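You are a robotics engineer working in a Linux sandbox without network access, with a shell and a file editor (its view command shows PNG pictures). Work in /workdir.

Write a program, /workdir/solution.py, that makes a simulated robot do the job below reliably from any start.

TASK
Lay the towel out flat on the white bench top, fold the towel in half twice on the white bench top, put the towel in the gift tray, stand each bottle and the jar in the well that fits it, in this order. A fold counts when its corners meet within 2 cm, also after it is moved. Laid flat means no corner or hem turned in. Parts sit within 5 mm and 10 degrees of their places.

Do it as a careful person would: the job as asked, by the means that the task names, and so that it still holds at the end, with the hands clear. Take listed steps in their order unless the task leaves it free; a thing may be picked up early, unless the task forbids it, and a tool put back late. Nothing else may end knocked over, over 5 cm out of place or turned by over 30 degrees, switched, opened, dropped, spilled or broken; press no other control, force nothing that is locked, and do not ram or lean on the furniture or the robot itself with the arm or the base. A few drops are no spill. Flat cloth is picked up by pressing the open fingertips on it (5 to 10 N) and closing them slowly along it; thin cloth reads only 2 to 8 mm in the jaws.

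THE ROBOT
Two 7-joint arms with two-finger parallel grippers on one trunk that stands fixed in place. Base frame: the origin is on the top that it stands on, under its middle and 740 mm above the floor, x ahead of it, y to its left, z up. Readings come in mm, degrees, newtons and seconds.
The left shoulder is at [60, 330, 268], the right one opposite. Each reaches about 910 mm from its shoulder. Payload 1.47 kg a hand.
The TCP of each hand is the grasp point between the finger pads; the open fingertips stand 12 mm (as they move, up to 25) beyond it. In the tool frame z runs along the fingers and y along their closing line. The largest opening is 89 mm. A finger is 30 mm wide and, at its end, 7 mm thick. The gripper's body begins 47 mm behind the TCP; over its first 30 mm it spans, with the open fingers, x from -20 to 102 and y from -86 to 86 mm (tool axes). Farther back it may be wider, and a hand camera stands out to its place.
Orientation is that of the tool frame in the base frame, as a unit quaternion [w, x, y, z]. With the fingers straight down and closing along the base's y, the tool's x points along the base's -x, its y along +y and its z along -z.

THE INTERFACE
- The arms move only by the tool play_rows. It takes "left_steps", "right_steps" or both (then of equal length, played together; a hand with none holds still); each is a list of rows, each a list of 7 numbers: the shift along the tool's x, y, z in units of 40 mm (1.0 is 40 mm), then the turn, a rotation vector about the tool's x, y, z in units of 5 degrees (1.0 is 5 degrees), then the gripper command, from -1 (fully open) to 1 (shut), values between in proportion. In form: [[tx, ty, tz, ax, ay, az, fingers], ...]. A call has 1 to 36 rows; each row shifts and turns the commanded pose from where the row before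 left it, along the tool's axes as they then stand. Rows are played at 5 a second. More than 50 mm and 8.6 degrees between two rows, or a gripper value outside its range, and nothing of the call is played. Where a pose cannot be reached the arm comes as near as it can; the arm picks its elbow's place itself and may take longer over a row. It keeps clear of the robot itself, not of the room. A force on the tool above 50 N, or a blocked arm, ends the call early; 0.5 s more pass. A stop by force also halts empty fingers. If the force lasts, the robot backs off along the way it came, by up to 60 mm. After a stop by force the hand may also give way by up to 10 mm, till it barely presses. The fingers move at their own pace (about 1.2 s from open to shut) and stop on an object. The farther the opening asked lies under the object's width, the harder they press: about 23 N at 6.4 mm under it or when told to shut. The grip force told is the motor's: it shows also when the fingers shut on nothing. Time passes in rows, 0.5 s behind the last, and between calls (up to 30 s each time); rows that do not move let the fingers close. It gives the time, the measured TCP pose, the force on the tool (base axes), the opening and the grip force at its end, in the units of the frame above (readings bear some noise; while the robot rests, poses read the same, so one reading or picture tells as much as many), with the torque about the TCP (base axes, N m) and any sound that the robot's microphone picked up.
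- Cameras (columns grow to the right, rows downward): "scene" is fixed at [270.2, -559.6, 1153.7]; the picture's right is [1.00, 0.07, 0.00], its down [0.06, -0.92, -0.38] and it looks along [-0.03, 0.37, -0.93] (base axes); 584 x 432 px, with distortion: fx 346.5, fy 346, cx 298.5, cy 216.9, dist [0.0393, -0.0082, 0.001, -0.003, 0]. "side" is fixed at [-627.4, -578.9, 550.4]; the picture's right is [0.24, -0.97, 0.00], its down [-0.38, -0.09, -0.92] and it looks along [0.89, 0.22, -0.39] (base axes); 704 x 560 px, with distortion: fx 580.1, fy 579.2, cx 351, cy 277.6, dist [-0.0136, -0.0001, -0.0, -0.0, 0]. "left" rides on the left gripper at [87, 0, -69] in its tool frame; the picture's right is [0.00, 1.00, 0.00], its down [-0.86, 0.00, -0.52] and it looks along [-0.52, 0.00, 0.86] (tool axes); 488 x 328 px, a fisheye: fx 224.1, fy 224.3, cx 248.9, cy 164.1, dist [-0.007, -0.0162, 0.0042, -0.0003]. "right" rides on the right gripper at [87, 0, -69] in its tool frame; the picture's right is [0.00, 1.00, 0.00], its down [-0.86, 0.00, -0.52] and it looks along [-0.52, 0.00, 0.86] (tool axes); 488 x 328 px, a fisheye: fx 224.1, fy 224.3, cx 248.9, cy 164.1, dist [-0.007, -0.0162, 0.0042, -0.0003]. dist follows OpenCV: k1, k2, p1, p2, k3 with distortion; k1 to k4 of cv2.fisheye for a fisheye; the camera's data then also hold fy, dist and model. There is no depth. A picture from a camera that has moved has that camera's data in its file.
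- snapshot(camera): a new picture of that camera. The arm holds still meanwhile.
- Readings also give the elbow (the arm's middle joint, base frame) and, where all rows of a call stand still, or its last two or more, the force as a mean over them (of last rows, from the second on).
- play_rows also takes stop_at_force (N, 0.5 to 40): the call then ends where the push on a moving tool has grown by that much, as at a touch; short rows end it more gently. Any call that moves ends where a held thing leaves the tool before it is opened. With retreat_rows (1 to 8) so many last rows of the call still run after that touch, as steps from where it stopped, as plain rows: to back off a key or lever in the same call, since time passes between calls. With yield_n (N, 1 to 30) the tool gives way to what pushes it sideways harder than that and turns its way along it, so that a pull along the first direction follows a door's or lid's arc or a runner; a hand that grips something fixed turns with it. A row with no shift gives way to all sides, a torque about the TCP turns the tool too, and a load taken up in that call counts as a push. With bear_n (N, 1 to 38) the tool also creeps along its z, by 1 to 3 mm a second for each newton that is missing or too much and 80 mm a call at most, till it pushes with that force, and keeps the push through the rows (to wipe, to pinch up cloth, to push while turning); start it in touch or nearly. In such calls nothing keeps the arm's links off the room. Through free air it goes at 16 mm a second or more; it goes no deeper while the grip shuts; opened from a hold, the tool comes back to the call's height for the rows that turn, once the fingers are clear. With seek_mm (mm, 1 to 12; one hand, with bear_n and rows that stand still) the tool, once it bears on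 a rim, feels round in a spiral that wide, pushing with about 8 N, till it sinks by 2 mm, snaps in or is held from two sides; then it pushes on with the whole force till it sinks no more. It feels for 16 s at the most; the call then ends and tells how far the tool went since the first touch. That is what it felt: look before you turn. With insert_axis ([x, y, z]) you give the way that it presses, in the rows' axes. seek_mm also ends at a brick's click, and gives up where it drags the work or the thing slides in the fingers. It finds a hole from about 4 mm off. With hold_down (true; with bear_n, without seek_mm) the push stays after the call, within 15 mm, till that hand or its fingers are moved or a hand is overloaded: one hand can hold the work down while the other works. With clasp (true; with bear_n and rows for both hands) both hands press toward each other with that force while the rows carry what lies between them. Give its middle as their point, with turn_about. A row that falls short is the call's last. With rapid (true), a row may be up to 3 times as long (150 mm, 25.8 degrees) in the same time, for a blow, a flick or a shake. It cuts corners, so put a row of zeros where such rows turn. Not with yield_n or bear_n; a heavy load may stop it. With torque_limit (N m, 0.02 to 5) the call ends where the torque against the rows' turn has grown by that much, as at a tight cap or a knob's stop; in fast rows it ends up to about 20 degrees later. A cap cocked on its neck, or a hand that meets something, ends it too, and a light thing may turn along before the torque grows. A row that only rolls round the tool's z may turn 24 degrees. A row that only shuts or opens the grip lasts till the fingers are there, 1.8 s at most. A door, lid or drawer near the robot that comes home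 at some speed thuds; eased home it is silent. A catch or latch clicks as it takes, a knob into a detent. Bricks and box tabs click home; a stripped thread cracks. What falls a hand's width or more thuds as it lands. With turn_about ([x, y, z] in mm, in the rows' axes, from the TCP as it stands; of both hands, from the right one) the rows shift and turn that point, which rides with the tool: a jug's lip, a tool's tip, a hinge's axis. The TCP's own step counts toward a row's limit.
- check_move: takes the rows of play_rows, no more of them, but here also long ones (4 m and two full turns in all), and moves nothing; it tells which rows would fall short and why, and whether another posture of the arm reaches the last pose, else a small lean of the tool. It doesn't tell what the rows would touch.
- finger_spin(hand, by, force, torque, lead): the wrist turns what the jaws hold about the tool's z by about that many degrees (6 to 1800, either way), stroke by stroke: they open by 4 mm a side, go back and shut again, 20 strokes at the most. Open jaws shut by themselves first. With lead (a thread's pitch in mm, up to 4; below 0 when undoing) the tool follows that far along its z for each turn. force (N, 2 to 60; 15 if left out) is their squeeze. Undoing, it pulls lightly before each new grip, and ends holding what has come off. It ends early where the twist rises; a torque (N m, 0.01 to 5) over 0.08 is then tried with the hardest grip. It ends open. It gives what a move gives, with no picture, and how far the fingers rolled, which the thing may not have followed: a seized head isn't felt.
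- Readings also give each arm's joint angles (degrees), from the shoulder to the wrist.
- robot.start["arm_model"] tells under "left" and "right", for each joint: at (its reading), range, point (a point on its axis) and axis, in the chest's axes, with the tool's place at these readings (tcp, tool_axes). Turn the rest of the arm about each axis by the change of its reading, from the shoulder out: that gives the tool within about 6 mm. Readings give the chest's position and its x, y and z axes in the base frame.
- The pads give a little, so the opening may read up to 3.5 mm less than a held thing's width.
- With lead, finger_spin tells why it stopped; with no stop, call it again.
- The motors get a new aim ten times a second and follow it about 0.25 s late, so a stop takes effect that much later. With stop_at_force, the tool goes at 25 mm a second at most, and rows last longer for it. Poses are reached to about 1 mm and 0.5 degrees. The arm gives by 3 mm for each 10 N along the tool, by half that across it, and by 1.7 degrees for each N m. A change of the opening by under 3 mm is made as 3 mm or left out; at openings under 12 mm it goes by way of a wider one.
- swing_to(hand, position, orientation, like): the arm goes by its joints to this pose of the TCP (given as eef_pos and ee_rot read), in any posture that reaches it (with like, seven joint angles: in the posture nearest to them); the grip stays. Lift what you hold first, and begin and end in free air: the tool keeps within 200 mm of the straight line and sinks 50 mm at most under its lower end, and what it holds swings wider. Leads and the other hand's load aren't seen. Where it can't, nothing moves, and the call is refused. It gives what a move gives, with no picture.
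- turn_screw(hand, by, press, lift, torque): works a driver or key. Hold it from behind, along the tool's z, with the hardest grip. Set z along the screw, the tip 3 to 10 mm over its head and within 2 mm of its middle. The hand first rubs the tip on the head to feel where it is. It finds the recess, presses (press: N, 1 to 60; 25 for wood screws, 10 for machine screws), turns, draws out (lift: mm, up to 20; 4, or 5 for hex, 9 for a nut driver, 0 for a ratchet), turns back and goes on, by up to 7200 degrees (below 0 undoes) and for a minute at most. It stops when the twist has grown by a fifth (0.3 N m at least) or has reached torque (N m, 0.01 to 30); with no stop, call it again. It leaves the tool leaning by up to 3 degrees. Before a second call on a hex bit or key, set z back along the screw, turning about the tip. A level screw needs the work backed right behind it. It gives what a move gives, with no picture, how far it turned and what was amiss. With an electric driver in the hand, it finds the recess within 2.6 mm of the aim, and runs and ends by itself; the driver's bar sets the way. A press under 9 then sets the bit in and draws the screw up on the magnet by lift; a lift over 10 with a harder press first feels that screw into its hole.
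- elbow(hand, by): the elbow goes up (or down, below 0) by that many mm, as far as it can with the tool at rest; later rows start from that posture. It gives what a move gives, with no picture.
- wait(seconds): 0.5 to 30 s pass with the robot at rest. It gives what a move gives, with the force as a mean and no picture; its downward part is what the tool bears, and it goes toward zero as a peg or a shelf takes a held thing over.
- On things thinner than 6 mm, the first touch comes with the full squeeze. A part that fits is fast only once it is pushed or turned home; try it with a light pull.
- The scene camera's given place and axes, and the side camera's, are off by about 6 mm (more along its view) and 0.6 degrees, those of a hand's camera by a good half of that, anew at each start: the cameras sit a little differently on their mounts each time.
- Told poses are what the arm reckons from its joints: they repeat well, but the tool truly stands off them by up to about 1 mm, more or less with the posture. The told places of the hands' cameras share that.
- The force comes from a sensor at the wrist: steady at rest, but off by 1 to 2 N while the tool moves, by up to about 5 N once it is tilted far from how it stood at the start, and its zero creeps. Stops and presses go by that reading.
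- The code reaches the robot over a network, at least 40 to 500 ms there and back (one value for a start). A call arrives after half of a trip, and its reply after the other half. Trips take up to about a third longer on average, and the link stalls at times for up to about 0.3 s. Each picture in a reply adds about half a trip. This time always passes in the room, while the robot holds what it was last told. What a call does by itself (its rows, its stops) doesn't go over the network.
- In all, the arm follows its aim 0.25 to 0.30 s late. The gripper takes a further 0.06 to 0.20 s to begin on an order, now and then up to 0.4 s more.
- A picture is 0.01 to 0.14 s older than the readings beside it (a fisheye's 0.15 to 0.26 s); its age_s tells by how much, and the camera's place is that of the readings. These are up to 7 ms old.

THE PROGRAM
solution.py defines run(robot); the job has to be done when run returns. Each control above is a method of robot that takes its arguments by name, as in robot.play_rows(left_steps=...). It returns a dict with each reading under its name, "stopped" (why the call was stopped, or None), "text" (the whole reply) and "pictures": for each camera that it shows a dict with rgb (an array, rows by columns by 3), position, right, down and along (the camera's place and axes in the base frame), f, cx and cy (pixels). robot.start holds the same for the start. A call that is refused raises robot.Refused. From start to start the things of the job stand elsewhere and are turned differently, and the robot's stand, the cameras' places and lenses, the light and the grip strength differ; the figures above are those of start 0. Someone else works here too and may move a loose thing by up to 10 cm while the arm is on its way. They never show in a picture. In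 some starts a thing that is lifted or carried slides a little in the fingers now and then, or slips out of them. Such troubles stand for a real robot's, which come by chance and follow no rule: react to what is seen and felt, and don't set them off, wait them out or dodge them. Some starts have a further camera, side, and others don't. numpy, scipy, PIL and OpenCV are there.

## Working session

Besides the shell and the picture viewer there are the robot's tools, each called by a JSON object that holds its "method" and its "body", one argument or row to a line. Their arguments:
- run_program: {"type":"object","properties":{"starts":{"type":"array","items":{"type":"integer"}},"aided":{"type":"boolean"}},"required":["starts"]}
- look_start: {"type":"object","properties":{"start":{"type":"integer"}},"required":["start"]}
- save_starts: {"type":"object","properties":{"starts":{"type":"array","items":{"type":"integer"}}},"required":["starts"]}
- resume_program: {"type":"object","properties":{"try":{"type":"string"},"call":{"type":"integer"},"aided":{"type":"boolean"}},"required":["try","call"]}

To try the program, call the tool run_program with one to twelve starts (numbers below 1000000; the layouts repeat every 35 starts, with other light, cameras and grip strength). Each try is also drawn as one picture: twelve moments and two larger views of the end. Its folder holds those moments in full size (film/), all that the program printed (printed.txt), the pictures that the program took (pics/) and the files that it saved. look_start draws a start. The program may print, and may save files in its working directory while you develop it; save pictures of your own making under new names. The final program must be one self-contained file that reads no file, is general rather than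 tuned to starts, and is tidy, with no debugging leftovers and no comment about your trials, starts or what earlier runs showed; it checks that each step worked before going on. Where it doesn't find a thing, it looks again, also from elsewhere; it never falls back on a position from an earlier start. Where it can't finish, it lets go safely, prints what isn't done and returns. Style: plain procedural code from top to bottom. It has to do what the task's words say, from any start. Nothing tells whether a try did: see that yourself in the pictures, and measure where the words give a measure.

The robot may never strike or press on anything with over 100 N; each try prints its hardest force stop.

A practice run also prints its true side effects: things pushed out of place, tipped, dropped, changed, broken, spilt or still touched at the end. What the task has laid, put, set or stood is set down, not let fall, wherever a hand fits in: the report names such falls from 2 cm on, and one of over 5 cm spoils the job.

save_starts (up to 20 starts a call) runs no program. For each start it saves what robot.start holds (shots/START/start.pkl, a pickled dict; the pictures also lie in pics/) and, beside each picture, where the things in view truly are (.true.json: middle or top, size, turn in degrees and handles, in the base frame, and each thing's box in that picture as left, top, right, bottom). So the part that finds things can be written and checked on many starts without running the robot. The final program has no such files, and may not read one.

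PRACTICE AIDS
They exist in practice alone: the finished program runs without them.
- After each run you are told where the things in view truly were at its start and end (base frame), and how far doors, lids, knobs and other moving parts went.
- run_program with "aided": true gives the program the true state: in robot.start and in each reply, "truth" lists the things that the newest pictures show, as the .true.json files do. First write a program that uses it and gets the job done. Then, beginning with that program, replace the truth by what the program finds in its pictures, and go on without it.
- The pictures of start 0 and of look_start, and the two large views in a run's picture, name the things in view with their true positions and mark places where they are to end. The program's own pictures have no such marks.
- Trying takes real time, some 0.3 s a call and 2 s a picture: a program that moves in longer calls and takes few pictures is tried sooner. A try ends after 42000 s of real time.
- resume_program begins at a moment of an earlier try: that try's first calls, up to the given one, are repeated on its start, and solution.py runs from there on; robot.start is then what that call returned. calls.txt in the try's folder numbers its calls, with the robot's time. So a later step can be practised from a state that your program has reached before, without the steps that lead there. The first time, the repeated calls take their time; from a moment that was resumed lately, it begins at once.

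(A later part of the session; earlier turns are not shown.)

```bash
cd /workdir && cat src/p0_head.py src/p1_motion.py
```

```text
"""Lay a towel out flat, fold it twice, put it in the gift tray and stand two bottles and a jar in their wells.

Lengths are in mm and angles in degrees, in the base frame. A hand's pose is (x, y, z, yaw, pitch, roll): with pitch and
roll at zero the fingers point down and the tool's x, the side of its camera, points along yaw.
"""
import itertools

import cv2
import numpy as np
from scipy.spatial.transform import Rotation

HANDS = ("left", "right")
OTHER = {"left": "right", "right": "left"}
SIDE = {"left": 1, "right": -1}
SHOULDER = {"left": np.array([60.0, 330.0, 268.0]), "right": np.array([60.0, -330.0, 268.0])}
CAMERA_ON_TOOL = np.array([87.0, 0.0, -69.0])
WIDEST = 88.8
# Balls (x, y, z, radius in the tool frame) that enclose the fingers, the body, the wrist and the camera.
HAND_BALLS = np.array([[0, 22, 0, 24], [0, -22, 0, 24], [0, 42, -60, 40], [0, -42, -60, 40], [0, 0, -115, 56],
                       [0, 0, -175, 52], [0, 0, -245, 62], [87, 0, -69, 33], [62, 0, -112, 25]], float)

BENCH_SIZE = (800.0, 1280.0)
TRAY_SIZE = (350.0, 205.0)
TRAY_HEIGHT = 26.0
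TOWEL_LONG, TOWEL_SHORT = 440.0, 272.0
TOWEL_DIAGONAL = float(np.hypot(TOWEL_LONG, TOWEL_SHORT))

# What the program knows so far: the robot, its newest readings, the openings asked for and the places found.
known = {}


class Trouble(Exception):
    """A step that cannot be done."""


# ---------------------------------------------------------------- plane geometry

def wrap(angle):
    return (angle + 180) % 360 - 180


def unit(v):
    return v / (np.linalg.norm(v) + 1e-9)


def heading(v):
    return float(np.degrees(np.arctan2(v[1], v[0])))


def direction(angle):
    return np.array([np.cos(np.radians(angle)), np.sin(np.radians(angle))])


def to_base(frame, along, across):
    """A point given in a frame (x, y, angle), in the base frame."""
    return np.asarray(frame[:2]) + np.multiply.outer(along, direction(frame[2])) \
        + np.multiply.outer(across, direction(frame[2] + 90))


def to_frame(frame, points):
    d = np.asarray(points)[..., :2] - frame[:2]
    return d @ direction(frame[2]), d @ direction(frame[2] + 90)


# ---------------------------------------------------------------- moving the arms

def tool_axes(angles):
    yaw, pitch, roll = np.moveaxis(np.asarray(angles, float), -1, 0)
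    return Rotation.from_euler("ZYX", np.stack([yaw, -pitch, roll + 180], -1), degrees=True).as_matrix()


def bearing(hand, point):
    return heading(np.asarray(point[:2]) - SHOULDER[hand][:2])


def unwound(hand, point, yaw):
    """The value of this yaw that the wrist reaches without passing its end stop."""
    return bearing(hand, point) + wrap(yaw - bearing(hand, point))


def pose_of(hand):
    reading = known["reading"]
    w, x, y, z = reading[hand + "_ee_rot"]
    yaw, pitch, roll = Rotation.from_quat([x, y, z, w]).as_euler("ZYX", degrees=True)
    point = reading[hand + "_eef_pos"]
    by_joints = bearing(hand, point) + SIDE[hand] * reading[hand + "_joint angles"][6]
    return np.array([*point, by_joints + wrap(yaw - by_joints), -pitch, wrap(roll - 180)])


def gap_of(hand):
    return known["reading"][hand + "_finger_gap"]


def force_on(hand):
    reading = known["reading"]
    return np.array(reading.get(hand + "_mean force", reading[hand + "_contact_force"]))


def pose(point, z, yaw, pitch=0.0, roll=0.0):
    return np.array([point[0], point[1], z, yaw, pitch, roll], float)


def at_height(p, z):
    return np.array([p[0], p[1], z, *p[3:]])


def balls_at(poses):
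    poses = np.atleast_2d(poses)
    return poses[:, None, :3] + np.einsum("nij,bj->nbi", tool_axes(poses[:, 3:]), HAND_BALLS[:, :3])


def arm_balls(hand, poses):
    """The centres of the hand's balls, followed by four along the forearm with the elbow up."""
    balls = balls_at(poses)
    wrist = balls[:, 6] - SHOULDER[hand]
    outward = wrist * [1, 1, 0] / np.linalg.norm(wrist[:, :2], axis=1, keepdims=True)
    wrist = wrist - 76 * outward
    length = np.linalg.norm(wrist, axis=1, keepdims=True)
    rise = np.arcsin(wrist[:, 2:] / length) + np.arccos(np.clip((length - 34670 / length) / 595, -1, 1))
    elbow = 298 * (np.cos(rise) * outward + np.sin(rise) * [0, 0, 1])
    forearm = SHOULDER[hand] + elbow[:, None] + np.linspace(0, 1, 4)[:, None] * (wrist - elbow)[:, None]
    return np.concatenate([balls, forearm], axis=1)


def hand_clearance(left_poses, right_poses):
    radii = np.concatenate([HAND_BALLS[:, 3], np.full(4, 62.0)])
    apart = np.linalg.norm(arm_balls("left", left_poses)[:, :, None] - arm_balls("right", right_poses)[:, None], axis=-1)
    return (apart - radii[:, None] - radii).min()


def reach_margin(hand, poses):
    """How far these poses are inside the arm's reach and the wrist's range.

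    Fingers that point away from the shoulder swing the elbow aside, and there is less room for that toward the mast.
    """
    poses = np.atleast_2d(poses)
    fingers = tool_axes(poses[:, 3:])[:, :, 2]
    flange = poses[:, :3] - 246.6 * fingers - SHOULDER[hand]
    along = (flange * fingers).sum(1)
    wrist = np.hypot(along, np.linalg.norm(flange - along[:, None] * fingers, axis=1) - 76)
    outward = np.degrees(np.arctan2(flange[:, 1], flange[:, 0]))
    away, aside = ((fingers[:, :2] * direction(outward + turn).T).sum(1) for turn in (0, -90 * SIDE[hand]))
    return min((645 - wrist).min(), 3 * (wrist - 134).min(), (np.hypot(flange[:, 0], flange[:, 1]) - 140).min(),
               3 * (168 - abs(poses[:, 3] - outward)).min(), 300 * (0.35 + np.clip(aside, 0, 0.3) - away).min())


def room_margin(hand, poses):
    """How far the hand stays from the walls round the bench, the mast and the two arms' columns."""
    balls, radii = balls_at(poses), HAND_BALLS[:, 3]
    along, across = to_frame(known["bench"], balls)
    margin = (np.minimum(BENCH_SIZE[0] / 2 - along, BENCH_SIZE[1] / 2 + 150 - abs(across)) - radii).min()
    margin = min(margin, (np.hypot(balls[..., 0], balls[..., 1]) - 70 - radii).min())
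    for arm in HANDS:
        thickness = np.where(balls[..., 2] < 130, 65, 75 if arm == hand else 115)
        margin = min(margin, (np.linalg.norm(balls[..., :2] - SHOULDER[arm][:2], axis=-1) - thickness - radii).min())
    return margin


def in_rows(ways, step=45.0, turn=8.0):
    """Cut each hand's list of poses into rows of limited length; the hands pass their poses together."""
    count = max(len(way) for way in ways.values())
    ways = {hand: list(way) + [way[-1]] * (count - len(way)) for hand, way in ways.items()}
    rows = {hand: [] for hand in ways}
    for k in range(1, count):
        legs = {hand: way[k] - way[k - 1] for hand, way in ways.items()}
        n = max(int(np.ceil(max(np.linalg.norm(leg[:3]) / step, np.linalg.norm(leg[3:]) / turn, 1)))
                for leg in legs.values())
        for hand, leg in legs.items():
            rows[hand] += [ways[hand][k - 1] + leg * (i + 1) / n for i in range(n)]
    return {hand: np.array(r) for hand, r in rows.items()}


def with_start(start, ways):
    return {hand: [start[hand], *way] for hand, way in ways.items()}


def way_margin(ways):
    """The least margin along planned ways: to the limits of reach, to the room and between the hands."""
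    rows = in_rows({hand: [way[0], *way] for hand, way in ways.items()}, 60, 15)
    margin = min(min(reach_margin(hand, r), room_margin(hand, r)) for hand, r in rows.items())
    return min(margin, hand_clearance(rows["left"], rows["right"]) - 15) if len(rows) == 2 else margin


def as_steps(hand, poses, gaps):
    poses = np.vstack([pose_of(hand), poses])
    axes = tool_axes(poses[:, 3:])
    shifts = np.einsum("nji,nj->ni", axes[:-1], np.diff(poses[:, :3], axis=0)) / 40
    turns = Rotation.from_matrix(axes[:-1].transpose(0, 2, 1) @ axes[1:]).as_rotvec(degrees=True) / 5
    return np.column_stack([shifts, turns, np.clip(1 - 2 * np.asarray(gaps) / WIDEST, -1, 1)]).tolist()


def play(rows, gaps=None, **options):
    """Play up to 36 poses for each hand, with an opening for each. Returns why it stopped early, or None."""
    count = len(next(iter(rows.values())))
    left, right = (rows.get(hand, pose_of(hand)) for hand in HANDS)
    if hand_clearance(left, right) < min(5, hand_clearance(pose_of("left"), pose_of("right")) - 2):
        raise Trouble("the hands would meet")
    gaps = {hand: np.broadcast_to((gaps or {}).get(hand, known["gap"][hand]), count) for hand in rows}
    steps = {hand + "_steps": as_steps(hand, rows[hand], gaps[hand]) for hand in rows}
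    known["reading"] = known["robot"].play_rows(**steps, **options)
    known["gap"].update({hand: g[-1] for hand, g in gaps.items()})
    fell_short = "out of reach" in known["reading"]["text"]
    return known["reading"]["stopped"] or ("a pose was out of reach" if fell_short else None)


def let_slip(stopped):
    return stopped is not None and "left the tool" in stopped


def move(ways, gaps=None, step=45.0, **options):
    """Move each hand in straight lines through its list of poses. Returns why it stopped early, or None."""
    rows = in_rows({hand: [pose_of(hand), *way] for hand, way in ways.items()}, step)
    while len(next(iter(rows.values()))):
        stopped = play({hand: r[:36] for hand, r in rows.items()}, gaps, **options)
        if stopped:
            return stopped
        rows = {hand: r[36:] for hand, r in rows.items()}
    return None


def go(ways, gaps=None, step=45.0):
    """Move through free air to the end, even if the fingers feel something leave them."""
    stopped = move(ways, gaps, step)
    for _ in range(3):
        if let_slip(stopped):
            stopped = move({hand: rest_of(way, pose_of(hand)) for hand, way in ways.items()}, gaps, step)
    if stopped:
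        raise Trouble("an arm was stopped: " + stopped)


def rest_of(way, now):
    """The poses of a way that still lie ahead."""
    for k in range(1, len(way)):
        a, b = way[k - 1][:3], way[k][:3]
        if np.linalg.norm(now[:3] - a) + np.linalg.norm(b - now[:3]) < np.linalg.norm(b - a) + 3:
            return way[k:]
    return way


def set_fingers(gaps, rows=3):
    play({hand: np.tile(pose_of(hand), (rows, 1)) for hand in gaps},
         {hand: np.linspace(known["gap"][hand], gap, rows + 1)[1:] for hand, gap in gaps.items()})


def way_between(hand, start, goal, height):
    """Up to a safe height, across, round the arm's own column if need be, and down to the goal."""
    if np.allclose(start, goal, atol=3):
        return [goal]
    column = SHOULDER[hand][:2]
    first, last = at_height(start, max(start[2], height)), at_height(goal, max(goal[2], height))
    middle = (first + last) / 2
    least = min(300, (np.linalg.norm(first[:2] - column) + np.linalg.norm(last[:2] - column)) / 2 + 40)
    if np.linalg.norm(middle[:2] - column) < least - 45:
        middle[:2] = column + least * direction((bearing(hand, first) + bearing(hand, last)) / 2)
    return [first, middle, last, goal]


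def parked(hand):
    """A pose as far out to the hand's own side as the walls allow."""
    poses = [pose(SHOULDER[hand][:2] + 290 * direction(a * SIDE[hand]), 380, 0) for a in (45, 30, 15, 0)]
    return next((p for p in poses if room_margin(hand, p) > 20), poses[-1])


def travel(goals, gaps=None, height=170.0):
    """Bring the hands to their goals, or else aside, over everything on the bench and clear of each other."""
    start = {hand: pose_of(hand) for hand in HANDS}
    end = {hand: goals.get(hand, parked(hand)) for hand in HANDS}
    stops = [dict(zip(HANDS, pair)) for pair in itertools.product(*((end[h], parked(h), start[h]) for h in HANDS))]
    needed = min(15, *(hand_clearance(stop["left"], stop["right"]) - 1 for stop in (start, end)))
    best = (-np.inf, None)
    for between in itertools.chain(*(itertools.permutations(stops[1:-1], n) for n in range(3))):
        route = [start, *between, end]
        legs = [{hand: way_between(hand, a[hand], b[hand], height) for hand in HANDS} for a, b in zip(route, route[1:])]
        best = max(best, (min(hand_clearance(*in_rows(with_start(a, leg)).values()) for a, leg in zip(route, legs)), legs),
                   key=lambda entry: entry[0])
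        if best[0] >= needed:
            break
    for leg in best[1]:
        go(leg, gaps)
```

```bash
cd /workdir && cat src/p2_vision.py src/p3_towel_vision.py
```

```text
# ---------------------------------------------------------------- pictures

def picture(camera):
    return known["robot"].snapshot(camera=camera)["pictures"][camera]


def project(pic, points):
    d = np.asarray(points, float) - pic["position"]
    x, y, z, k = d @ pic["right"], d @ pic["down"], d @ pic["along"], pic["dist"]
    if pic["model"] == "fisheye":
        r = np.hypot(x, y) + 1e-9
        theta = np.arctan2(r, z)
        t2 = np.minimum(theta, 1.5) ** 2
        scale = theta * (1 + t2 * (k[0] + t2 * (k[1] + t2 * (k[2] + t2 * k[3])))) / r
        u, v = x * scale, y * scale
    else:
        x, y = (np.clip(c / np.maximum(z, 1e-3), -1.4, 1.4) for c in (x, y))
        r2 = x * x + y * y
        scale = 1 + r2 * (k[0] + r2 * (k[1] + r2 * k[4]))
        u = x * scale + 2 * k[2] * x * y + k[3] * (r2 + 2 * x * x)
        v = y * scale + k[2] * (r2 + 2 * y * y) + 2 * k[3] * x * y
    return np.stack([u * pic["f"] + pic["cx"], v * pic["fy"] + pic["cy"]], -1)


def sample(pic, image, points, z):
    """The values that an image of this camera shows at points (rows by columns by 2) of a level plane."""
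    uv = project(pic, np.concatenate([points, np.full(points.shape[:-1] + (1,), z)], -1)).astype(np.float32)
    return cv2.remap(image, uv[..., 0], uv[..., 1], cv2.INTER_LINEAR)


def grid(centre, half, mm):
    ticks = np.arange(-half, half + mm / 2, mm)
    return np.stack(np.meshgrid(centre[0] + ticks, centre[1] + ticks), -1)


def unhidden(pic):
    """1 where a picture shows the room, 0 on a fisheye's dark rim and on the hand's own open fingers."""
    v, u = np.indices(pic["rgb"].shape[:2])
    seen = (u > 1) & (v > 1) & (u < u.max() - 1) & (v < v.max() - 1)
    if pic["model"] == "fisheye":
        x, y = (u - pic["cx"]) / pic["f"], (v - pic["cy"]) / pic["f"]
        seen &= (np.hypot(x, y) < 1.0) & ((y < 0.09) | ((abs(x) < 0.25) & (y < 0.48)))
    return seen.astype(np.float32)


def balanced(pic):
    """The picture's colours, scaled so that the white bench reads 1."""
    rgb = pic["rgb"].astype(np.float32)
    pixels = rgb[unhidden(pic) > 0][::5]
    pale = pixels[np.ptp(pixels, axis=1) < 0.25 * pixels.max(1)]
    light = pale.sum(1)
    return rgb / np.median(pale[light >= np.percentile(light, 50)], axis=0)


def view_pose(hand, point, height, yaw):
    """The pose that holds the camera over a point, with that point in the middle of the picture's free part."""
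    p = pose(point, height, unwound(hand, point, yaw), 15)
    p[:3] -= tool_axes(p[3:]) @ CAMERA_ON_TOOL
    return p


def look_down(point, height, yaws, hands=HANDS):
    """Take a picture from above a point, with the hand and the yaw that get there best. Returns hand and picture."""
    options = []
    for hand, yaw, back in itertools.product(hands, yaws, (0, 50, 100, 150)):
        over = point + back * unit(np.array([380.0, 0.0]) - point)
        goal = view_pose(hand, over, height, yaw)
        margin = min(reach_margin(hand, goal), room_margin(hand, goal))
        now = pose_of(hand)
        effort = np.linalg.norm(goal[:2] - now[:2]) / 5 + abs(goal[3] - now[3])
        options.append((20 * min(margin, 10) - 4 * back - effort, hand, goal))
    _, hand, goal = max(options, key=lambda option: option[0])
    travel({hand: goal}, {hand: WIDEST})
    return hand, picture(hand)


# ---------------------------------------------------------------- seeing the towel

def resampled(contour):
    """A closed contour with one point a millimetre, running counter-clockwise."""
    if cv2.contourArea(contour.astype(np.float32), True) < 0:
        contour = contour[::-1]
    closed = np.vstack([contour, contour[:1]])
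    run = np.concatenate([[0], np.cumsum(np.linalg.norm(np.diff(closed, axis=0), axis=1))])
    at = np.arange(0, run[-1], 1.0)
    return np.column_stack([np.interp(at, run, closed[:, 0]), np.interp(at, run, closed[:, 1])])


def towel_in(pic, centre, half=380, z=3.0, mm=1.0):
    """The towel's outline on a level plane, or None where the picture does not show it."""
    points = grid(centre, half, mm)
    top = sample(pic, balanced(pic), points, z)
    seen = sample(pic, unhidden(pic), points, z) > 0.99
    red, green, blue = np.moveaxis(cv2.GaussianBlur(top, (0, 0), 1.0), -1, 0)
    pink = (red + blue) / 2 - green
    sure = (pink > 0.2 * (red + green + blue + 0.2) / 3) & (red > blue) & (blue > 0.9 * green) & seen
    count, labels, stats, _ = cv2.connectedComponentsWithStats(sure.astype(np.uint8))
    if count < 2 or stats[1:, cv2.CC_STAT_AREA].max() * mm * mm < 3000:
        return None
    sure = (labels == 1 + stats[1:, cv2.CC_STAT_AREA].argmax()).astype(np.uint8)
    inner = cv2.erode(sure, np.ones((7, 7), np.uint8)).astype(np.float32)
    weight = cv2.GaussianBlur(inner, (0, 0), 6)
    level = cv2.GaussianBlur(pink * inner, (0, 0), 6) / np.maximum(weight, 1e-4)
    mask = ((pink > level / 2) & (weight > 0.003) & seen | (inner > 0)).astype(np.uint8)
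    contour = max(cv2.findContours(mask, cv2.RETR_EXTERNAL, cv2.CHAIN_APPROX_NONE)[0], key=cv2.contourArea)[:, 0]
    open_view = cv2.erode(seen.astype(np.uint8), np.ones((7, 7), np.uint8), borderValue=0)
    outline = resampled(points[0, 0] + mm * contour.astype(float))
    return {"outline": outline, "area": cv2.contourArea(outline.astype(np.float32)), "picture": pic,
            "centre": points[mask > 0].mean(0), "whole": open_view[contour[:, 1], contour[:, 0]].all()}


def fitted_line(points):
    middle = points.mean(0)
    way = np.linalg.svd(points - middle, full_matrices=False)[2][0]
    return middle, way * np.sign(way @ (points[-1] - points[0]))


def crossing(line_a, line_b):
    (p, u), (q, v) = line_a, line_b
    return p + u * np.linalg.lstsq(np.column_stack([u, -v]), q - p, rcond=None)[0][0]


def straight_run(outline, start, sense):
    """How far the outline runs straight on from a corner, and its direction there."""
    length = 20
    for longer in range(30, min(len(outline) // 2, 520), 10):
        points = outline[(start + sense * np.arange(5, longer)) % len(outline)]
        middle, way = fitted_line(points)
        if abs((points - middle) @ [-way[1], way[0]]).max() > 1.5 + 0.015 * longer:
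            break
        length = longer
    return length, fitted_line(outline[(start + sense * np.arange(5, min(length, 50))) % len(outline)]), \
        outline[(start + sense * length) % len(outline)]


def shadow_beside(pic, grey, tip, way, outward, length):
    """How much darker the bench is just outside an edge than farther off: a crease throws a shadow, a hem hardly."""
    along = tip + np.arange(8, min(length, 50), 3)[:, None] * way
    profile = np.median(sample(pic, grey, along[:, None] + np.arange(5, 24, 2)[:, None] * outward, 0.0), axis=0)
    return max(0.0, 1 - profile[:2].mean() / max(profile[3:].max(), 1e-3))


def corners_of(towel):
    """The outline's pointed places, each with how much it looks like one of the towel's own corners (0 to 1)."""
    outline, pic = towel["outline"], towel["picture"]
    grey = balanced(pic)[..., 1].copy()
    ahead, behind = np.roll(outline, -16, 0) - outline, outline - np.roll(outline, 16, 0)
    bend = wrap(np.degrees(np.arctan2(ahead[:, 1], ahead[:, 0]) - np.arctan2(behind[:, 1], behind[:, 0])))
    peaks = (bend > 35) & (bend >= np.max([np.roll(bend, k) for k in range(-14, 15)], axis=0))
    corners = []
    for i in np.nonzero(peaks)[0]:
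        runs = [straight_run(outline, i, sense) for sense in (1, -1)]
        ways = [line[1] for _, line, _ in runs]
        angle = wrap(heading(ways[1]) - heading(ways[0]))
        if not 0 < angle < 150:
            continue
        tip = crossing(runs[0][1], runs[1][1])
        blunt = np.linalg.norm(outline - tip, axis=1).min()
        if blunt > 7:
            tip = outline[i]
        shadow = max(shadow_beside(pic, grey, tip, way, direction(heading(way) - 90 * sense), run[0])
                     for way, run, sense in zip(ways, runs, (1, -1)))
        shortest = min(run[0] for run in runs)
        likeness = np.exp(-((angle - 90) / 22) ** 2 - (max(shadow - 0.1, 0) / 0.08) ** 2 - (max(blunt - 3, 0) / 4) ** 2) \
            * min(1.0, 0.4 + shortest / 80)
        corners.append({"tip": tip, "inward": heading(ways[0] + ways[1]), "angle": angle, "shadow": shadow,
                        "likeness": likeness, "edges": [(run[0], unit(run[2] - tip)) for run in runs]})
    return corners


def long_axis(outline):
    (_, _), (width, height), angle = cv2.minAreaRect(outline.astype(np.float32))
    return angle if width > height else angle + 90


def search_towel():
    """A rough outline of the towel, from the fixed camera or else from the hands'."""
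    middle = known["bench"][:2]
    towel = towel_in(picture("scene"), middle, 760, mm=2.0)
    if towel is None:
        travel({})
        towel = towel_in(picture("scene"), middle, 760, mm=2.0)
    for y in (0, 300, -300):
        if towel is None:
            towel = towel_in(look_down(np.array([350.0, y]), 520, (0,))[1], middle, 760, mm=2.0)
    if towel is None:
        raise Trouble("the towel is not to be seen")
    return towel


def look_at_towel(centre=None, axis=90.0, height=490):
    """The towel's whole outline, seen from right above it."""
    towel = None
    for _ in range(4):
        if centre is None:
            rough = search_towel()
            centre, axis = rough["centre"], long_axis(rough["outline"])
        hand, pic = look_down(centre, height, (axis + 90, axis - 90))
        towel = towel_in(pic, centre)
        if towel is not None and towel["whole"]:
            break
        centre, axis = (None, axis) if towel is None else (towel["centre"], long_axis(towel["outline"]))
        height += 25
    if towel is None:
        raise Trouble("the towel is not to be seen")
    return {**towel, "hand": hand}
```

```bash
cd /workdir && cat src/p5_flatten.py src/p6_fold.py
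```

```text
# ---------------------------------------------------------------- laying the towel flat

TOUCH_Z = 28.0      # height of the TCP when the shut fingertips rest on one layer of cloth
TIP_INSET = 16.0    # how far inside a corner the middle of the jaws is set
PINCH_GAP = 46.0


def bench_margin(points, from_columns=200):
    """How far these points are inside the free part of the bench: left of the tray and away from the arms' columns."""
    along, across = to_frame(known["bench"], points)
    columns = [np.linalg.norm(points - SHOULDER[hand][:2], axis=-1).min() - from_columns for hand in HANDS]
    return min((BENCH_SIZE[0] / 2 - abs(along)).min(), (BENCH_SIZE[1] / 2 - abs(across)).min(), *columns,
               (to_frame(known["tray"], points)[1] - TRAY_SIZE[1] / 2).min(), np.linalg.norm(points, axis=-1).min() - 150)


def outline_of(frame, width, depth):
    """The corners of a cloth in a frame: far left, far right, near left, near right."""
    return to_base(frame, np.array([1, 1, -1, -1]) * depth / 2, np.array([1, -1, 1, -1]) * width / 2)


def place_for(width, depth):
    """A frame for a cloth of this size, with room round it and each half within one hand's reach."""
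    if (width, depth) not in known["places"]:
        best = (-np.inf, None)
        for x, y, angle in itertools.product(range(340, 501, 20), range(-100, 301, 20), range(-45, 46, 15)):
            frame = np.array([x, y, angle], float)
            corners = outline_of(frame, width, depth)
            margin = bench_margin(corners) - 20
            for hand, own in (("left", corners[0::2]), ("right", corners[1::2])):
                radii = np.linalg.norm(own - SHOULDER[hand][:2], axis=1)
                margin = min(margin, 690 - radii.max())
            margin = min(margin, BENCH_SIZE[0] / 2 - 60 - to_frame(known["bench"], corners)[0].max())
            score = min(margin, 40) - 0.3 * abs(angle) - 0.05 * np.hypot(x - 410, y)
            best = max(best, (score, frame), key=lambda entry: entry[0])
        known["places"][width, depth] = best[1]
    return known["places"][width, depth]


def pinch(grips, gap=PINCH_GAP, force=7):
    """Press the open fingertips on the cloth at these poses and close them slowly. True if each hand has cloth."""
    travel({hand: at_height(p, 130) for hand, p in grips.items()}, {hand: gap for hand in grips}, 130)
    go({hand: [at_height(p, 60)] for hand, p in grips.items()})
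    move({hand: [p] for hand, p in grips.items()}, step=14)
    openings = np.concatenate([np.full(4, gap), np.linspace(gap, 0, 10), np.zeros(2)])
    for _ in range(3):
        stopped = play({hand: np.tile(pose_of(hand), (len(openings), 1)) for hand in grips},
                       {hand: openings for hand in grips}, bear_n=force)
        if not let_slip(stopped):
            break
        openings = np.concatenate([np.linspace(max(gap_of(hand) for hand in grips), 0, 8), np.zeros(2)])
    go({hand: [at_height(pose_of(hand), pose_of(hand)[2] + 25)] for hand in grips})
    return holding(grips)


def holding(hands):
    return all(gap_of(hand) > 1.2 for hand in hands)


def let_go(hands, gap=PINCH_GAP):
    """Open the fingers where they are and lift them clear."""
    set_fingers({hand: gap for hand in hands}, 4)
    go({hand: [at_height(pose_of(hand), pose_of(hand)[2] + 30), at_height(pose_of(hand), 150)] for hand in hands})


def put_down(hands):
    """Lower whatever cloth the hands still have onto the bench and let it go."""
    if any(holding([hand]) for hand in hands):
        go({hand: [at_height(pose_of(hand), 100)] for hand in hands})
        move({hand: [at_height(pose_of(hand), TOUCH_Z + 8)] for hand in hands}, step=12, stop_at_force=5)
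    let_go(hands)


def tip_grips(hand, corner):
    """The two poses that take a corner with one finger on the bench before its tip and one on the cloth."""
    point = corner["tip"] + TIP_INSET * direction(corner["inward"])
    return [pose(point, TOUCH_Z + 5, unwound(hand, point, corner["inward"] + turn)) for turn in (90, -90)]


def grip_margin(hand, grip):
    over_tray = to_frame(known["tray"], grip)[1] - TRAY_SIZE[1] / 2 - 30
    return min(way_margin({hand: [grip, at_height(grip, 130)]}), over_tray)


def slant(depth, lead):
    """(distance left to go, height) along the way down that draws a hanging cloth of this depth out on the bench.

    The slant is flatter by lead where the cloth first touches down, which keeps its lower end from turning under.
    """
    low = TOUCH_Z + 5
    return [(depth + 10 + lead, depth + 40), (0.65 * depth, low + 0.62 * depth), (25, low + 12), (0, low)]


def plan_one_hand(corner):
    """The best way for one hand to hang the towel from this corner and draw it out across the bench."""
    frame = place_for(540, 200)
    plans = []
    for hand, lead, end, shift in itertools.product(HANDS, (110, 55, 0, -60), (270, 230, 190), (0, -40)):
        line = [(to_base(frame, shift, SIDE[hand] * (back - end)), z) for back, z in slant(TOWEL_DIAGONAL + 10, lead)]
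        for grip in tip_grips(hand, corner):
            yaw = unwound(hand, line[-1][0], frame[2] + 90 * SIDE[hand] + wrap(grip[3] - corner["inward"]))
            way = [at_height(grip, 200)] + [pose(point, z, yaw) for point, z in line]
            margin = min(grip_margin(hand, grip), way_margin({hand: way}), bench_margin(line[0][0]) - 30)
            score = 10 * min(margin, 5) + lead / 2 + end / 2 + shift / 4 - abs(yaw - grip[3]) / 10
            plans.append((score, margin, hand, grip, way))
    return max(plans, key=lambda plan: plan[0])[1:]


def spread_with_one_hand(hand, grip, way):
    """Hang the towel from one point and draw it out. Returns where it lies then, if it was held to the end."""
    if not pinch({hand: grip}):
        return let_go([hand])
    go({hand: way[:2]})
    shake = [at_height(way[1], way[1][2] - drop) for drop in (45, 90, 45, 0, 45, 90, 45, 0, 0, 0, 0)]
    go({hand: shake}, step=49)
    go({hand: way[2:]}, step=35)
    kept = holding([hand])
    let_go([hand])
    if kept:
        drawn = way[-1][:2] - way[1][:2]
        return {"centre": way[-1][:2] - 230 * unit(drawn), "axis": heading(drawn), "held": [way[-1][:2]], "span": 0}


def side_by_side(frame, along, span, z, yaws):
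    """Poses of both hands, span apart across a frame."""
    return {hand: pose(to_base(frame, along, SIDE[hand] * span / 2), z, frame[2] + yaws[hand]) for hand in HANDS}


def joined(steps):
    return {hand: [step[hand] for step in steps] for hand in steps[0]}


def laying_way(frame, span, depth, trail, yaws, lead):
    """Both hands come down at a slant, so that the hanging cloth is drawn out toward the side trail of them."""
    return joined([side_by_side(frame, trail * (back + 11 - depth / 2), span, z, yaws) for back, z in slant(depth, lead)])


def plan_laying(span, size, trail, yaws):
    """The frame and the way that lay a hanging cloth of this size (width, depth) with the longest lead."""
    plans = []
    for side, lead, shift in itertools.product((trail, -trail), range(90, -150, -30), range(-60, 81, 20)):
        frame = place_for(*size).copy()
        frame[:2] = to_base(frame, shift, 0)
        way = laying_way(frame, span, size[1], side, yaws, lead)
        margin = min(way_margin(way), bench_margin(outline_of(frame, *size)) - 25)
        plans.append((10 * min(margin, 0) + lead - abs(shift) / 4 + 100 * (side == trail), frame, way))
    return max(plans, key=lambda plan: plan[0])[1:]


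def plan_two_hands(a, b):
    """The best way for two hands to take these corners and hold them up side by side, or None."""
    frame = place_for(TOWEL_LONG, TOWEL_SHORT)
    plans = []
    for corners in ({"left": a, "right": b}, {"left": b, "right": a}):
        line = heading(corners["left"]["tip"] - corners["right"]["tip"])
        if abs(wrap(line - 90)) > 105:
            continue
        turn = wrap(frame[2] + 90 - line)
        leans = {hand: wrap(corners[hand]["inward"] - line - 90 - 90 * SIDE[hand]) for hand in HANDS}
        for pair in itertools.product(*(tip_grips(hand, corners[hand]) for hand in HANDS)):
            grips = dict(zip(HANDS, pair))
            span = np.linalg.norm(pair[0][:2] - pair[1][:2])
            middle = (pair[0][:2] + pair[1][:2]) / 2
            yaws = {hand: grips[hand][3] + turn - frame[2] + np.clip(leans[hand], -45, 45) - leans[hand]
                    for hand in HANDS}
            steps = []
            for part in (0.25, 0.5, 0.75, 1):
                here = np.array([*(middle + part * (to_base(frame, -100, 0) - middle)), line - 90 + part * turn])
                steps.append(side_by_side(here, 0, span - 10, 30 + 460 * min(1, 0.15 + part), yaws))
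                for hand in HANDS:
                    steps[-1][hand][3] = grips[hand][3] + part * (frame[2] + yaws[hand] - grips[hand][3])
            lift = joined(steps)
            margin = min(way_margin({hand: [grips[hand], *lift[hand]] for hand in HANDS}),
                         *(grip_margin(hand, grips[hand]) for hand in HANDS))
            laid = max(way_margin(laying_way(frame, 410, TOWEL_SHORT, trail, yaws, 0)) for trail in (1, -1))
            trail = 1 if leans["left"] > leans["right"] else -1
            plans.append((min(margin, 25) + min(laid, 25) - abs(turn) / 20, margin, grips, lift, yaws, trail))
    best = max(plans, key=lambda plan: plan[0], default=None)
    return best[2:] if best and best[1] > 0 else None


def pull_taut(frame, along, z, yaws):
    """Move the hands apart until the cloth between them is taut. Returns how far apart they are then."""
    def tension():
        return (force_on("right") - force_on("left"))[:2] @ direction(frame[2] + 90) / 2

    known["reading"] = known["robot"].wait(seconds=0.5)
    slack = tension()
    for _ in range(4):
        stopped = move(joined([side_by_side(frame, along, 505, z, yaws)]), step=10, stop_at_force=2.0)
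        known["reading"] = known["robot"].wait(seconds=0.5)
        if not stopped or not holding(HANDS) or tension() - slack > 0.7:
            break
    span = np.linalg.norm(pose_of("left")[:2] - pose_of("right")[:2])
    return span - 4 - 4 * max(tension() - slack, 0)


def spread_with_two_hands(grips, lift, yaws, trail):
    """Hang the towel taut between two points and lay it down. Returns where it lies, if it was held to the end."""
    if not pinch(grips):
        return put_down(HANDS)
    go(lift)
    span = pull_taut(place_for(TOWEL_LONG, TOWEL_SHORT), -100, lift["left"][-1][2], yaws) if holding(HANDS) else 0
    if not holding(HANDS):
        return put_down(HANDS)
    size = (TOWEL_SHORT, TOWEL_LONG) if span < 320 else (TOWEL_LONG, TOWEL_SHORT) if span < 440 else (TOWEL_DIAGONAL, 225)
    frame, way = plan_laying(span, size, trail, yaws)
    go({hand: way[hand][:1] * 6 for hand in HANDS}, step=30)
    go(way, step=30)
    kept = holding(HANDS)
    let_go(HANDS)
    if kept:
        return {"centre": frame[:2], "axis": frame[2] + (90 if span > 320 else 0),
                "held": [way[hand][-1][:2] for hand in HANDS], "span": span}


def edge_between(a, b):
    """'long' or 'short' if two corners look like the ends of that edge of the towel, else None."""
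    gap = b["tip"] - a["tip"]
    length = np.linalg.norm(gap)
    aims = [max((way @ unit(gap) * sign, run) for run, way in corner["edges"]) for corner, sign in ((a, 1), (b, -1))]
    aligned = [cosine > 0.96 for cosine, _ in aims]
    seen = sum(run for cosine, run in aims if cosine > 0.96)
    if all(aligned) or seen > 0.55 * length:
        if TOWEL_SHORT + 35 < length < TOWEL_LONG + 25:
            return "long"
        if abs(length - TOWEL_SHORT) < 35:
            return "short"
    return None


def ranked_pairs(corners, last):
    """Pairs of corners, the most promising first."""
    pairs = []
    for a, b in itertools.combinations(corners, 2):
        edge = edge_between(a, b)
        length = np.linalg.norm(a["tip"] - b["tip"])
        worth = {"long": 3.0, "short": 1.2, None: 0.2 if length > TOWEL_LONG + 25 else 0.5 + length / 600}[edge]
        if last and last["span"] and a["held"] and b["held"]:
            worth *= 0.05
        elif last and last["span"] > TOWEL_LONG and not a["held"] and not b["held"]:
            worth *= 0.2
        pairs.append((worth * a["trust"] * b["trust"], a, b))
    return sorted(pairs, key=lambda pair: -pair[0])


def flat_corners(towel):
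    """The four corners, in order round the outline, if the towel lies flat with nothing turned in; else None."""
    corners = [corner for corner in corners_of(towel) if abs(corner["angle"] - 90) < 25]
    if len(corners) != 4 or not towel["whole"]:
        return None
    tips = np.array([corner["tip"] for corner in corners])
    sides = np.linalg.norm(np.roll(tips, -1, 0) - tips, axis=1)
    wanted = np.roll([TOWEL_LONG, TOWEL_SHORT] * 2, int(sides[0] < sides[1]))
    shape = tips.astype(np.float32)
    astray = max(abs(cv2.pointPolygonTest(shape, tuple(point), True)) for point in towel["outline"][::5])
    flat = abs(sides - wanted).max() < 15 and astray < 12 and towel["area"] > 0.95 * TOWEL_LONG * TOWEL_SHORT
    return corners if flat else None


def spread_once(towel, last, attempt):
    """Take the best two corners, or else the best one, and spread the towel from them."""
    corners = corners_of(towel)
    for corner in corners:
        corner["held"] = bool(last) and any(np.linalg.norm(corner["tip"] - p) < 50 for p in last["held"])
        corner["trust"] = max(corner["likeness"], 0.3 * (corner["held"] and corner["angle"] < 110))
    for worth, a, b in ranked_pairs(corners, last)[:6]:
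        plan = plan_two_hands(a, b) if worth > 0.06 else None
        if plan:
            return spread_with_two_hands(*plan)
    for corner in corners:
        corner["worth"] = corner["likeness"] * (0.3 if corner["held"] else 1) + (150 - corner["angle"]) / 600
    middle = {"tip": towel["centre"], "inward": 37.0 * attempt, "worth": 0}
    for corner in sorted(corners + [middle], key=lambda c: -c["worth"]):
        margin, *plan = plan_one_hand(corner)
        if margin > 0:
            return spread_with_one_hand(*plan)
    raise Trouble("no part of the towel is within reach")


def lay_flat():
    """Spread the towel until it lies flat. Returns its corners."""
    last = None
    for attempt in range(14):
        towel = look_at_towel(last["centre"], last["axis"]) if last else look_at_towel()
        corners = flat_corners(towel)
        if corners:
            return corners
        last = spread_once(towel, last, attempt)
    raise Trouble("the towel would not lie flat")


# ---------------------------------------------------------------- folding

CREASE_INSET = 20.0     # how far inside the cloth's edge a hand takes the crease
TILT = 35.0


def measure_towel(centre, axis, height):
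    """The towel's outline from two opposite views, which cancels the camera's offset on its mount."""
    towel = look_at_towel(centre, axis, height)
    yaws = [pose_of(towel["hand"])[3] + 180 + turn for turn in (0, 20, -20)]
    pic = look_down(towel["centre"], towel["picture"]["position"][2], yaws, [towel["hand"]])[1]
    other = towel_in(pic, towel["centre"])
    if other is not None and other["whole"] and np.linalg.norm(other["centre"] - towel["centre"]) < 25:
        shift = (other["centre"] - towel["centre"]) / 2
        towel.update(outline=towel["outline"] + shift, centre=towel["centre"] + shift)
    return towel


def middle_line(outline, axis):
    """The frame and the length of the line that halves a four-cornered outline across this axis."""
    ends = []
    for side in (90, -90):
        corners = [outline[(outline @ (direction(axis) * sense + direction(axis + side))).argmax()] for sense in (1, -1)]
        ends.append(outline[np.linalg.norm(outline - np.mean(corners, axis=0), axis=1).argmin()])
    return np.array([*np.mean(ends, axis=0), heading(ends[0] - ends[1]) - 90]), np.linalg.norm(ends[0] - ends[1])


def on_crease(frame, along, z, hold, tilt=0.0):
    """Poses of both hands on a line across a frame: wrists splayed apart, fingers tilted toward the far side."""
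    poses = side_by_side(frame, along - 25 * np.sin(np.radians(tilt)), hold["span"], z, hold["yaws"])
    for hand in HANDS:
        sense = np.sin(np.radians(hold["yaws"][hand]))
        poses[hand][4:] = -hold["splay"] * SIDE[hand] * sense, -tilt * sense
        poses[hand][:2] += SIDE[hand] * 25 * np.sin(np.radians(hold["splay"])) * direction(frame[2] + 90)
    return poses


def drawn_back(p, distance, upward=0.0):
    """A pose moved back along its fingers, and along its closing line toward the upper finger."""
    axes = tool_axes(p[3:])
    return np.array([*(p[:3] - distance * axes[:, 2] + upward * np.sign(axes[2, 1]) * axes[:, 1]), *p[3:]])


def crease_holds(frame, span):
    """The ways in which two hands can take the ends of the line across a frame's middle, the best first."""
    holds = []
    for flip, cameras, splay in itertools.product((0, 180), ((90, -90), (-90, -90), (90, 90)), (0, 4, 8, 12)):
        turned = np.array([*frame[:2], wrap(frame[2] + flip)])
        if abs(turned[2]) < 115:
            yaws = {hand: unwound(hand, to_base(turned, 0, SIDE[hand] * span / 2), turned[2] + yaw) - turned[2]
                    for hand, yaw in zip(HANDS, cameras)}
            hold = {"frame": turned, "span": span, "splay": splay, "yaws": yaws}
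            hold["margin"] = way_margin(joined([on_crease(turned, 0, z, hold) for z in (TOUCH_Z, 130)]))
            holds.append(hold)
    return sorted(holds, key=lambda hold: hold["splay"] - min(hold["margin"], 20))


def folding_way(hold, target, depth, trail):
    """Lift the crease until both halves hang, carry it to the target, lay the halves down together and draw back.

    The hems first sweep the bench almost level, which turns them all the same way. The hands' tilt takes up the
    length by which the upper half would otherwise overhang the lower.
    """
    half = depth / 2
    steps = ((half + 50, half + 24), (half - 30, half - 14), (25, 48), (0, TOUCH_Z + 7))
    down = [on_crease(target, trail * (back + 20 - half / 2), z, hold, trail * TILT) for back, z in steps]
    clear = {hand: drawn_back(p, 50, 10) for hand, p in down[-1].items()}
    upright = on_crease(target, -trail * half / 2, 130, hold)
    return joined([on_crease(hold["frame"], 0, half + 35, hold), *down, clear, upright])


def plan_fold(frame, depth, width, margin_after):
    """The hold, the way and the target that halve a cloth's depth, or None. margin_after rates a target."""
    best = (0, None)
    for hold in crease_holds(frame, width - 2 * CREASE_INSET):
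        targets = [np.array([x, y, hold["frame"][2] + turn]) for x, y, turn in
                   itertools.product(range(260, 481, 30), range(-180, 301, 30), range(-45, 46, 15))]
        targets.sort(key=lambda t: np.linalg.norm(t[:2] - frame[:2]) + 2 * abs(t[2] - hold["frame"][2]))
        for target in targets if hold["margin"] > best[0] else []:
            rating = min(hold["margin"], bench_margin(outline_of(target, width, depth / 2), 110) - 15)
            for trail in (1, -1) if rating > best[0] else ():
                way = folding_way(hold, target, depth, trail)
                margin = min(rating, bench_margin(outline_of(target, width, depth / 2 + 80), 110), way_margin(way))
                if margin > best[0]:
                    best = max(best, (min(margin, margin_after(target)), (hold, way, target)), key=lambda b: b[0])
            if best[0] > 12:
                return best[1]
    return best[1]


def open_over_lower_finger(hands, gap):
    """Open tilted hands so that the lower finger stays where it is."""
    parts = np.array([0.3, 0.6, 1, 1, 1])
    play({hand: np.array([drawn_back(pose_of(hand), 0, part * (gap - gap_of(hand)) / 2) for part in parts]) for hand in hands},
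         {hand: gap_of(hand) + parts * (gap - gap_of(hand)) for hand in hands})
```

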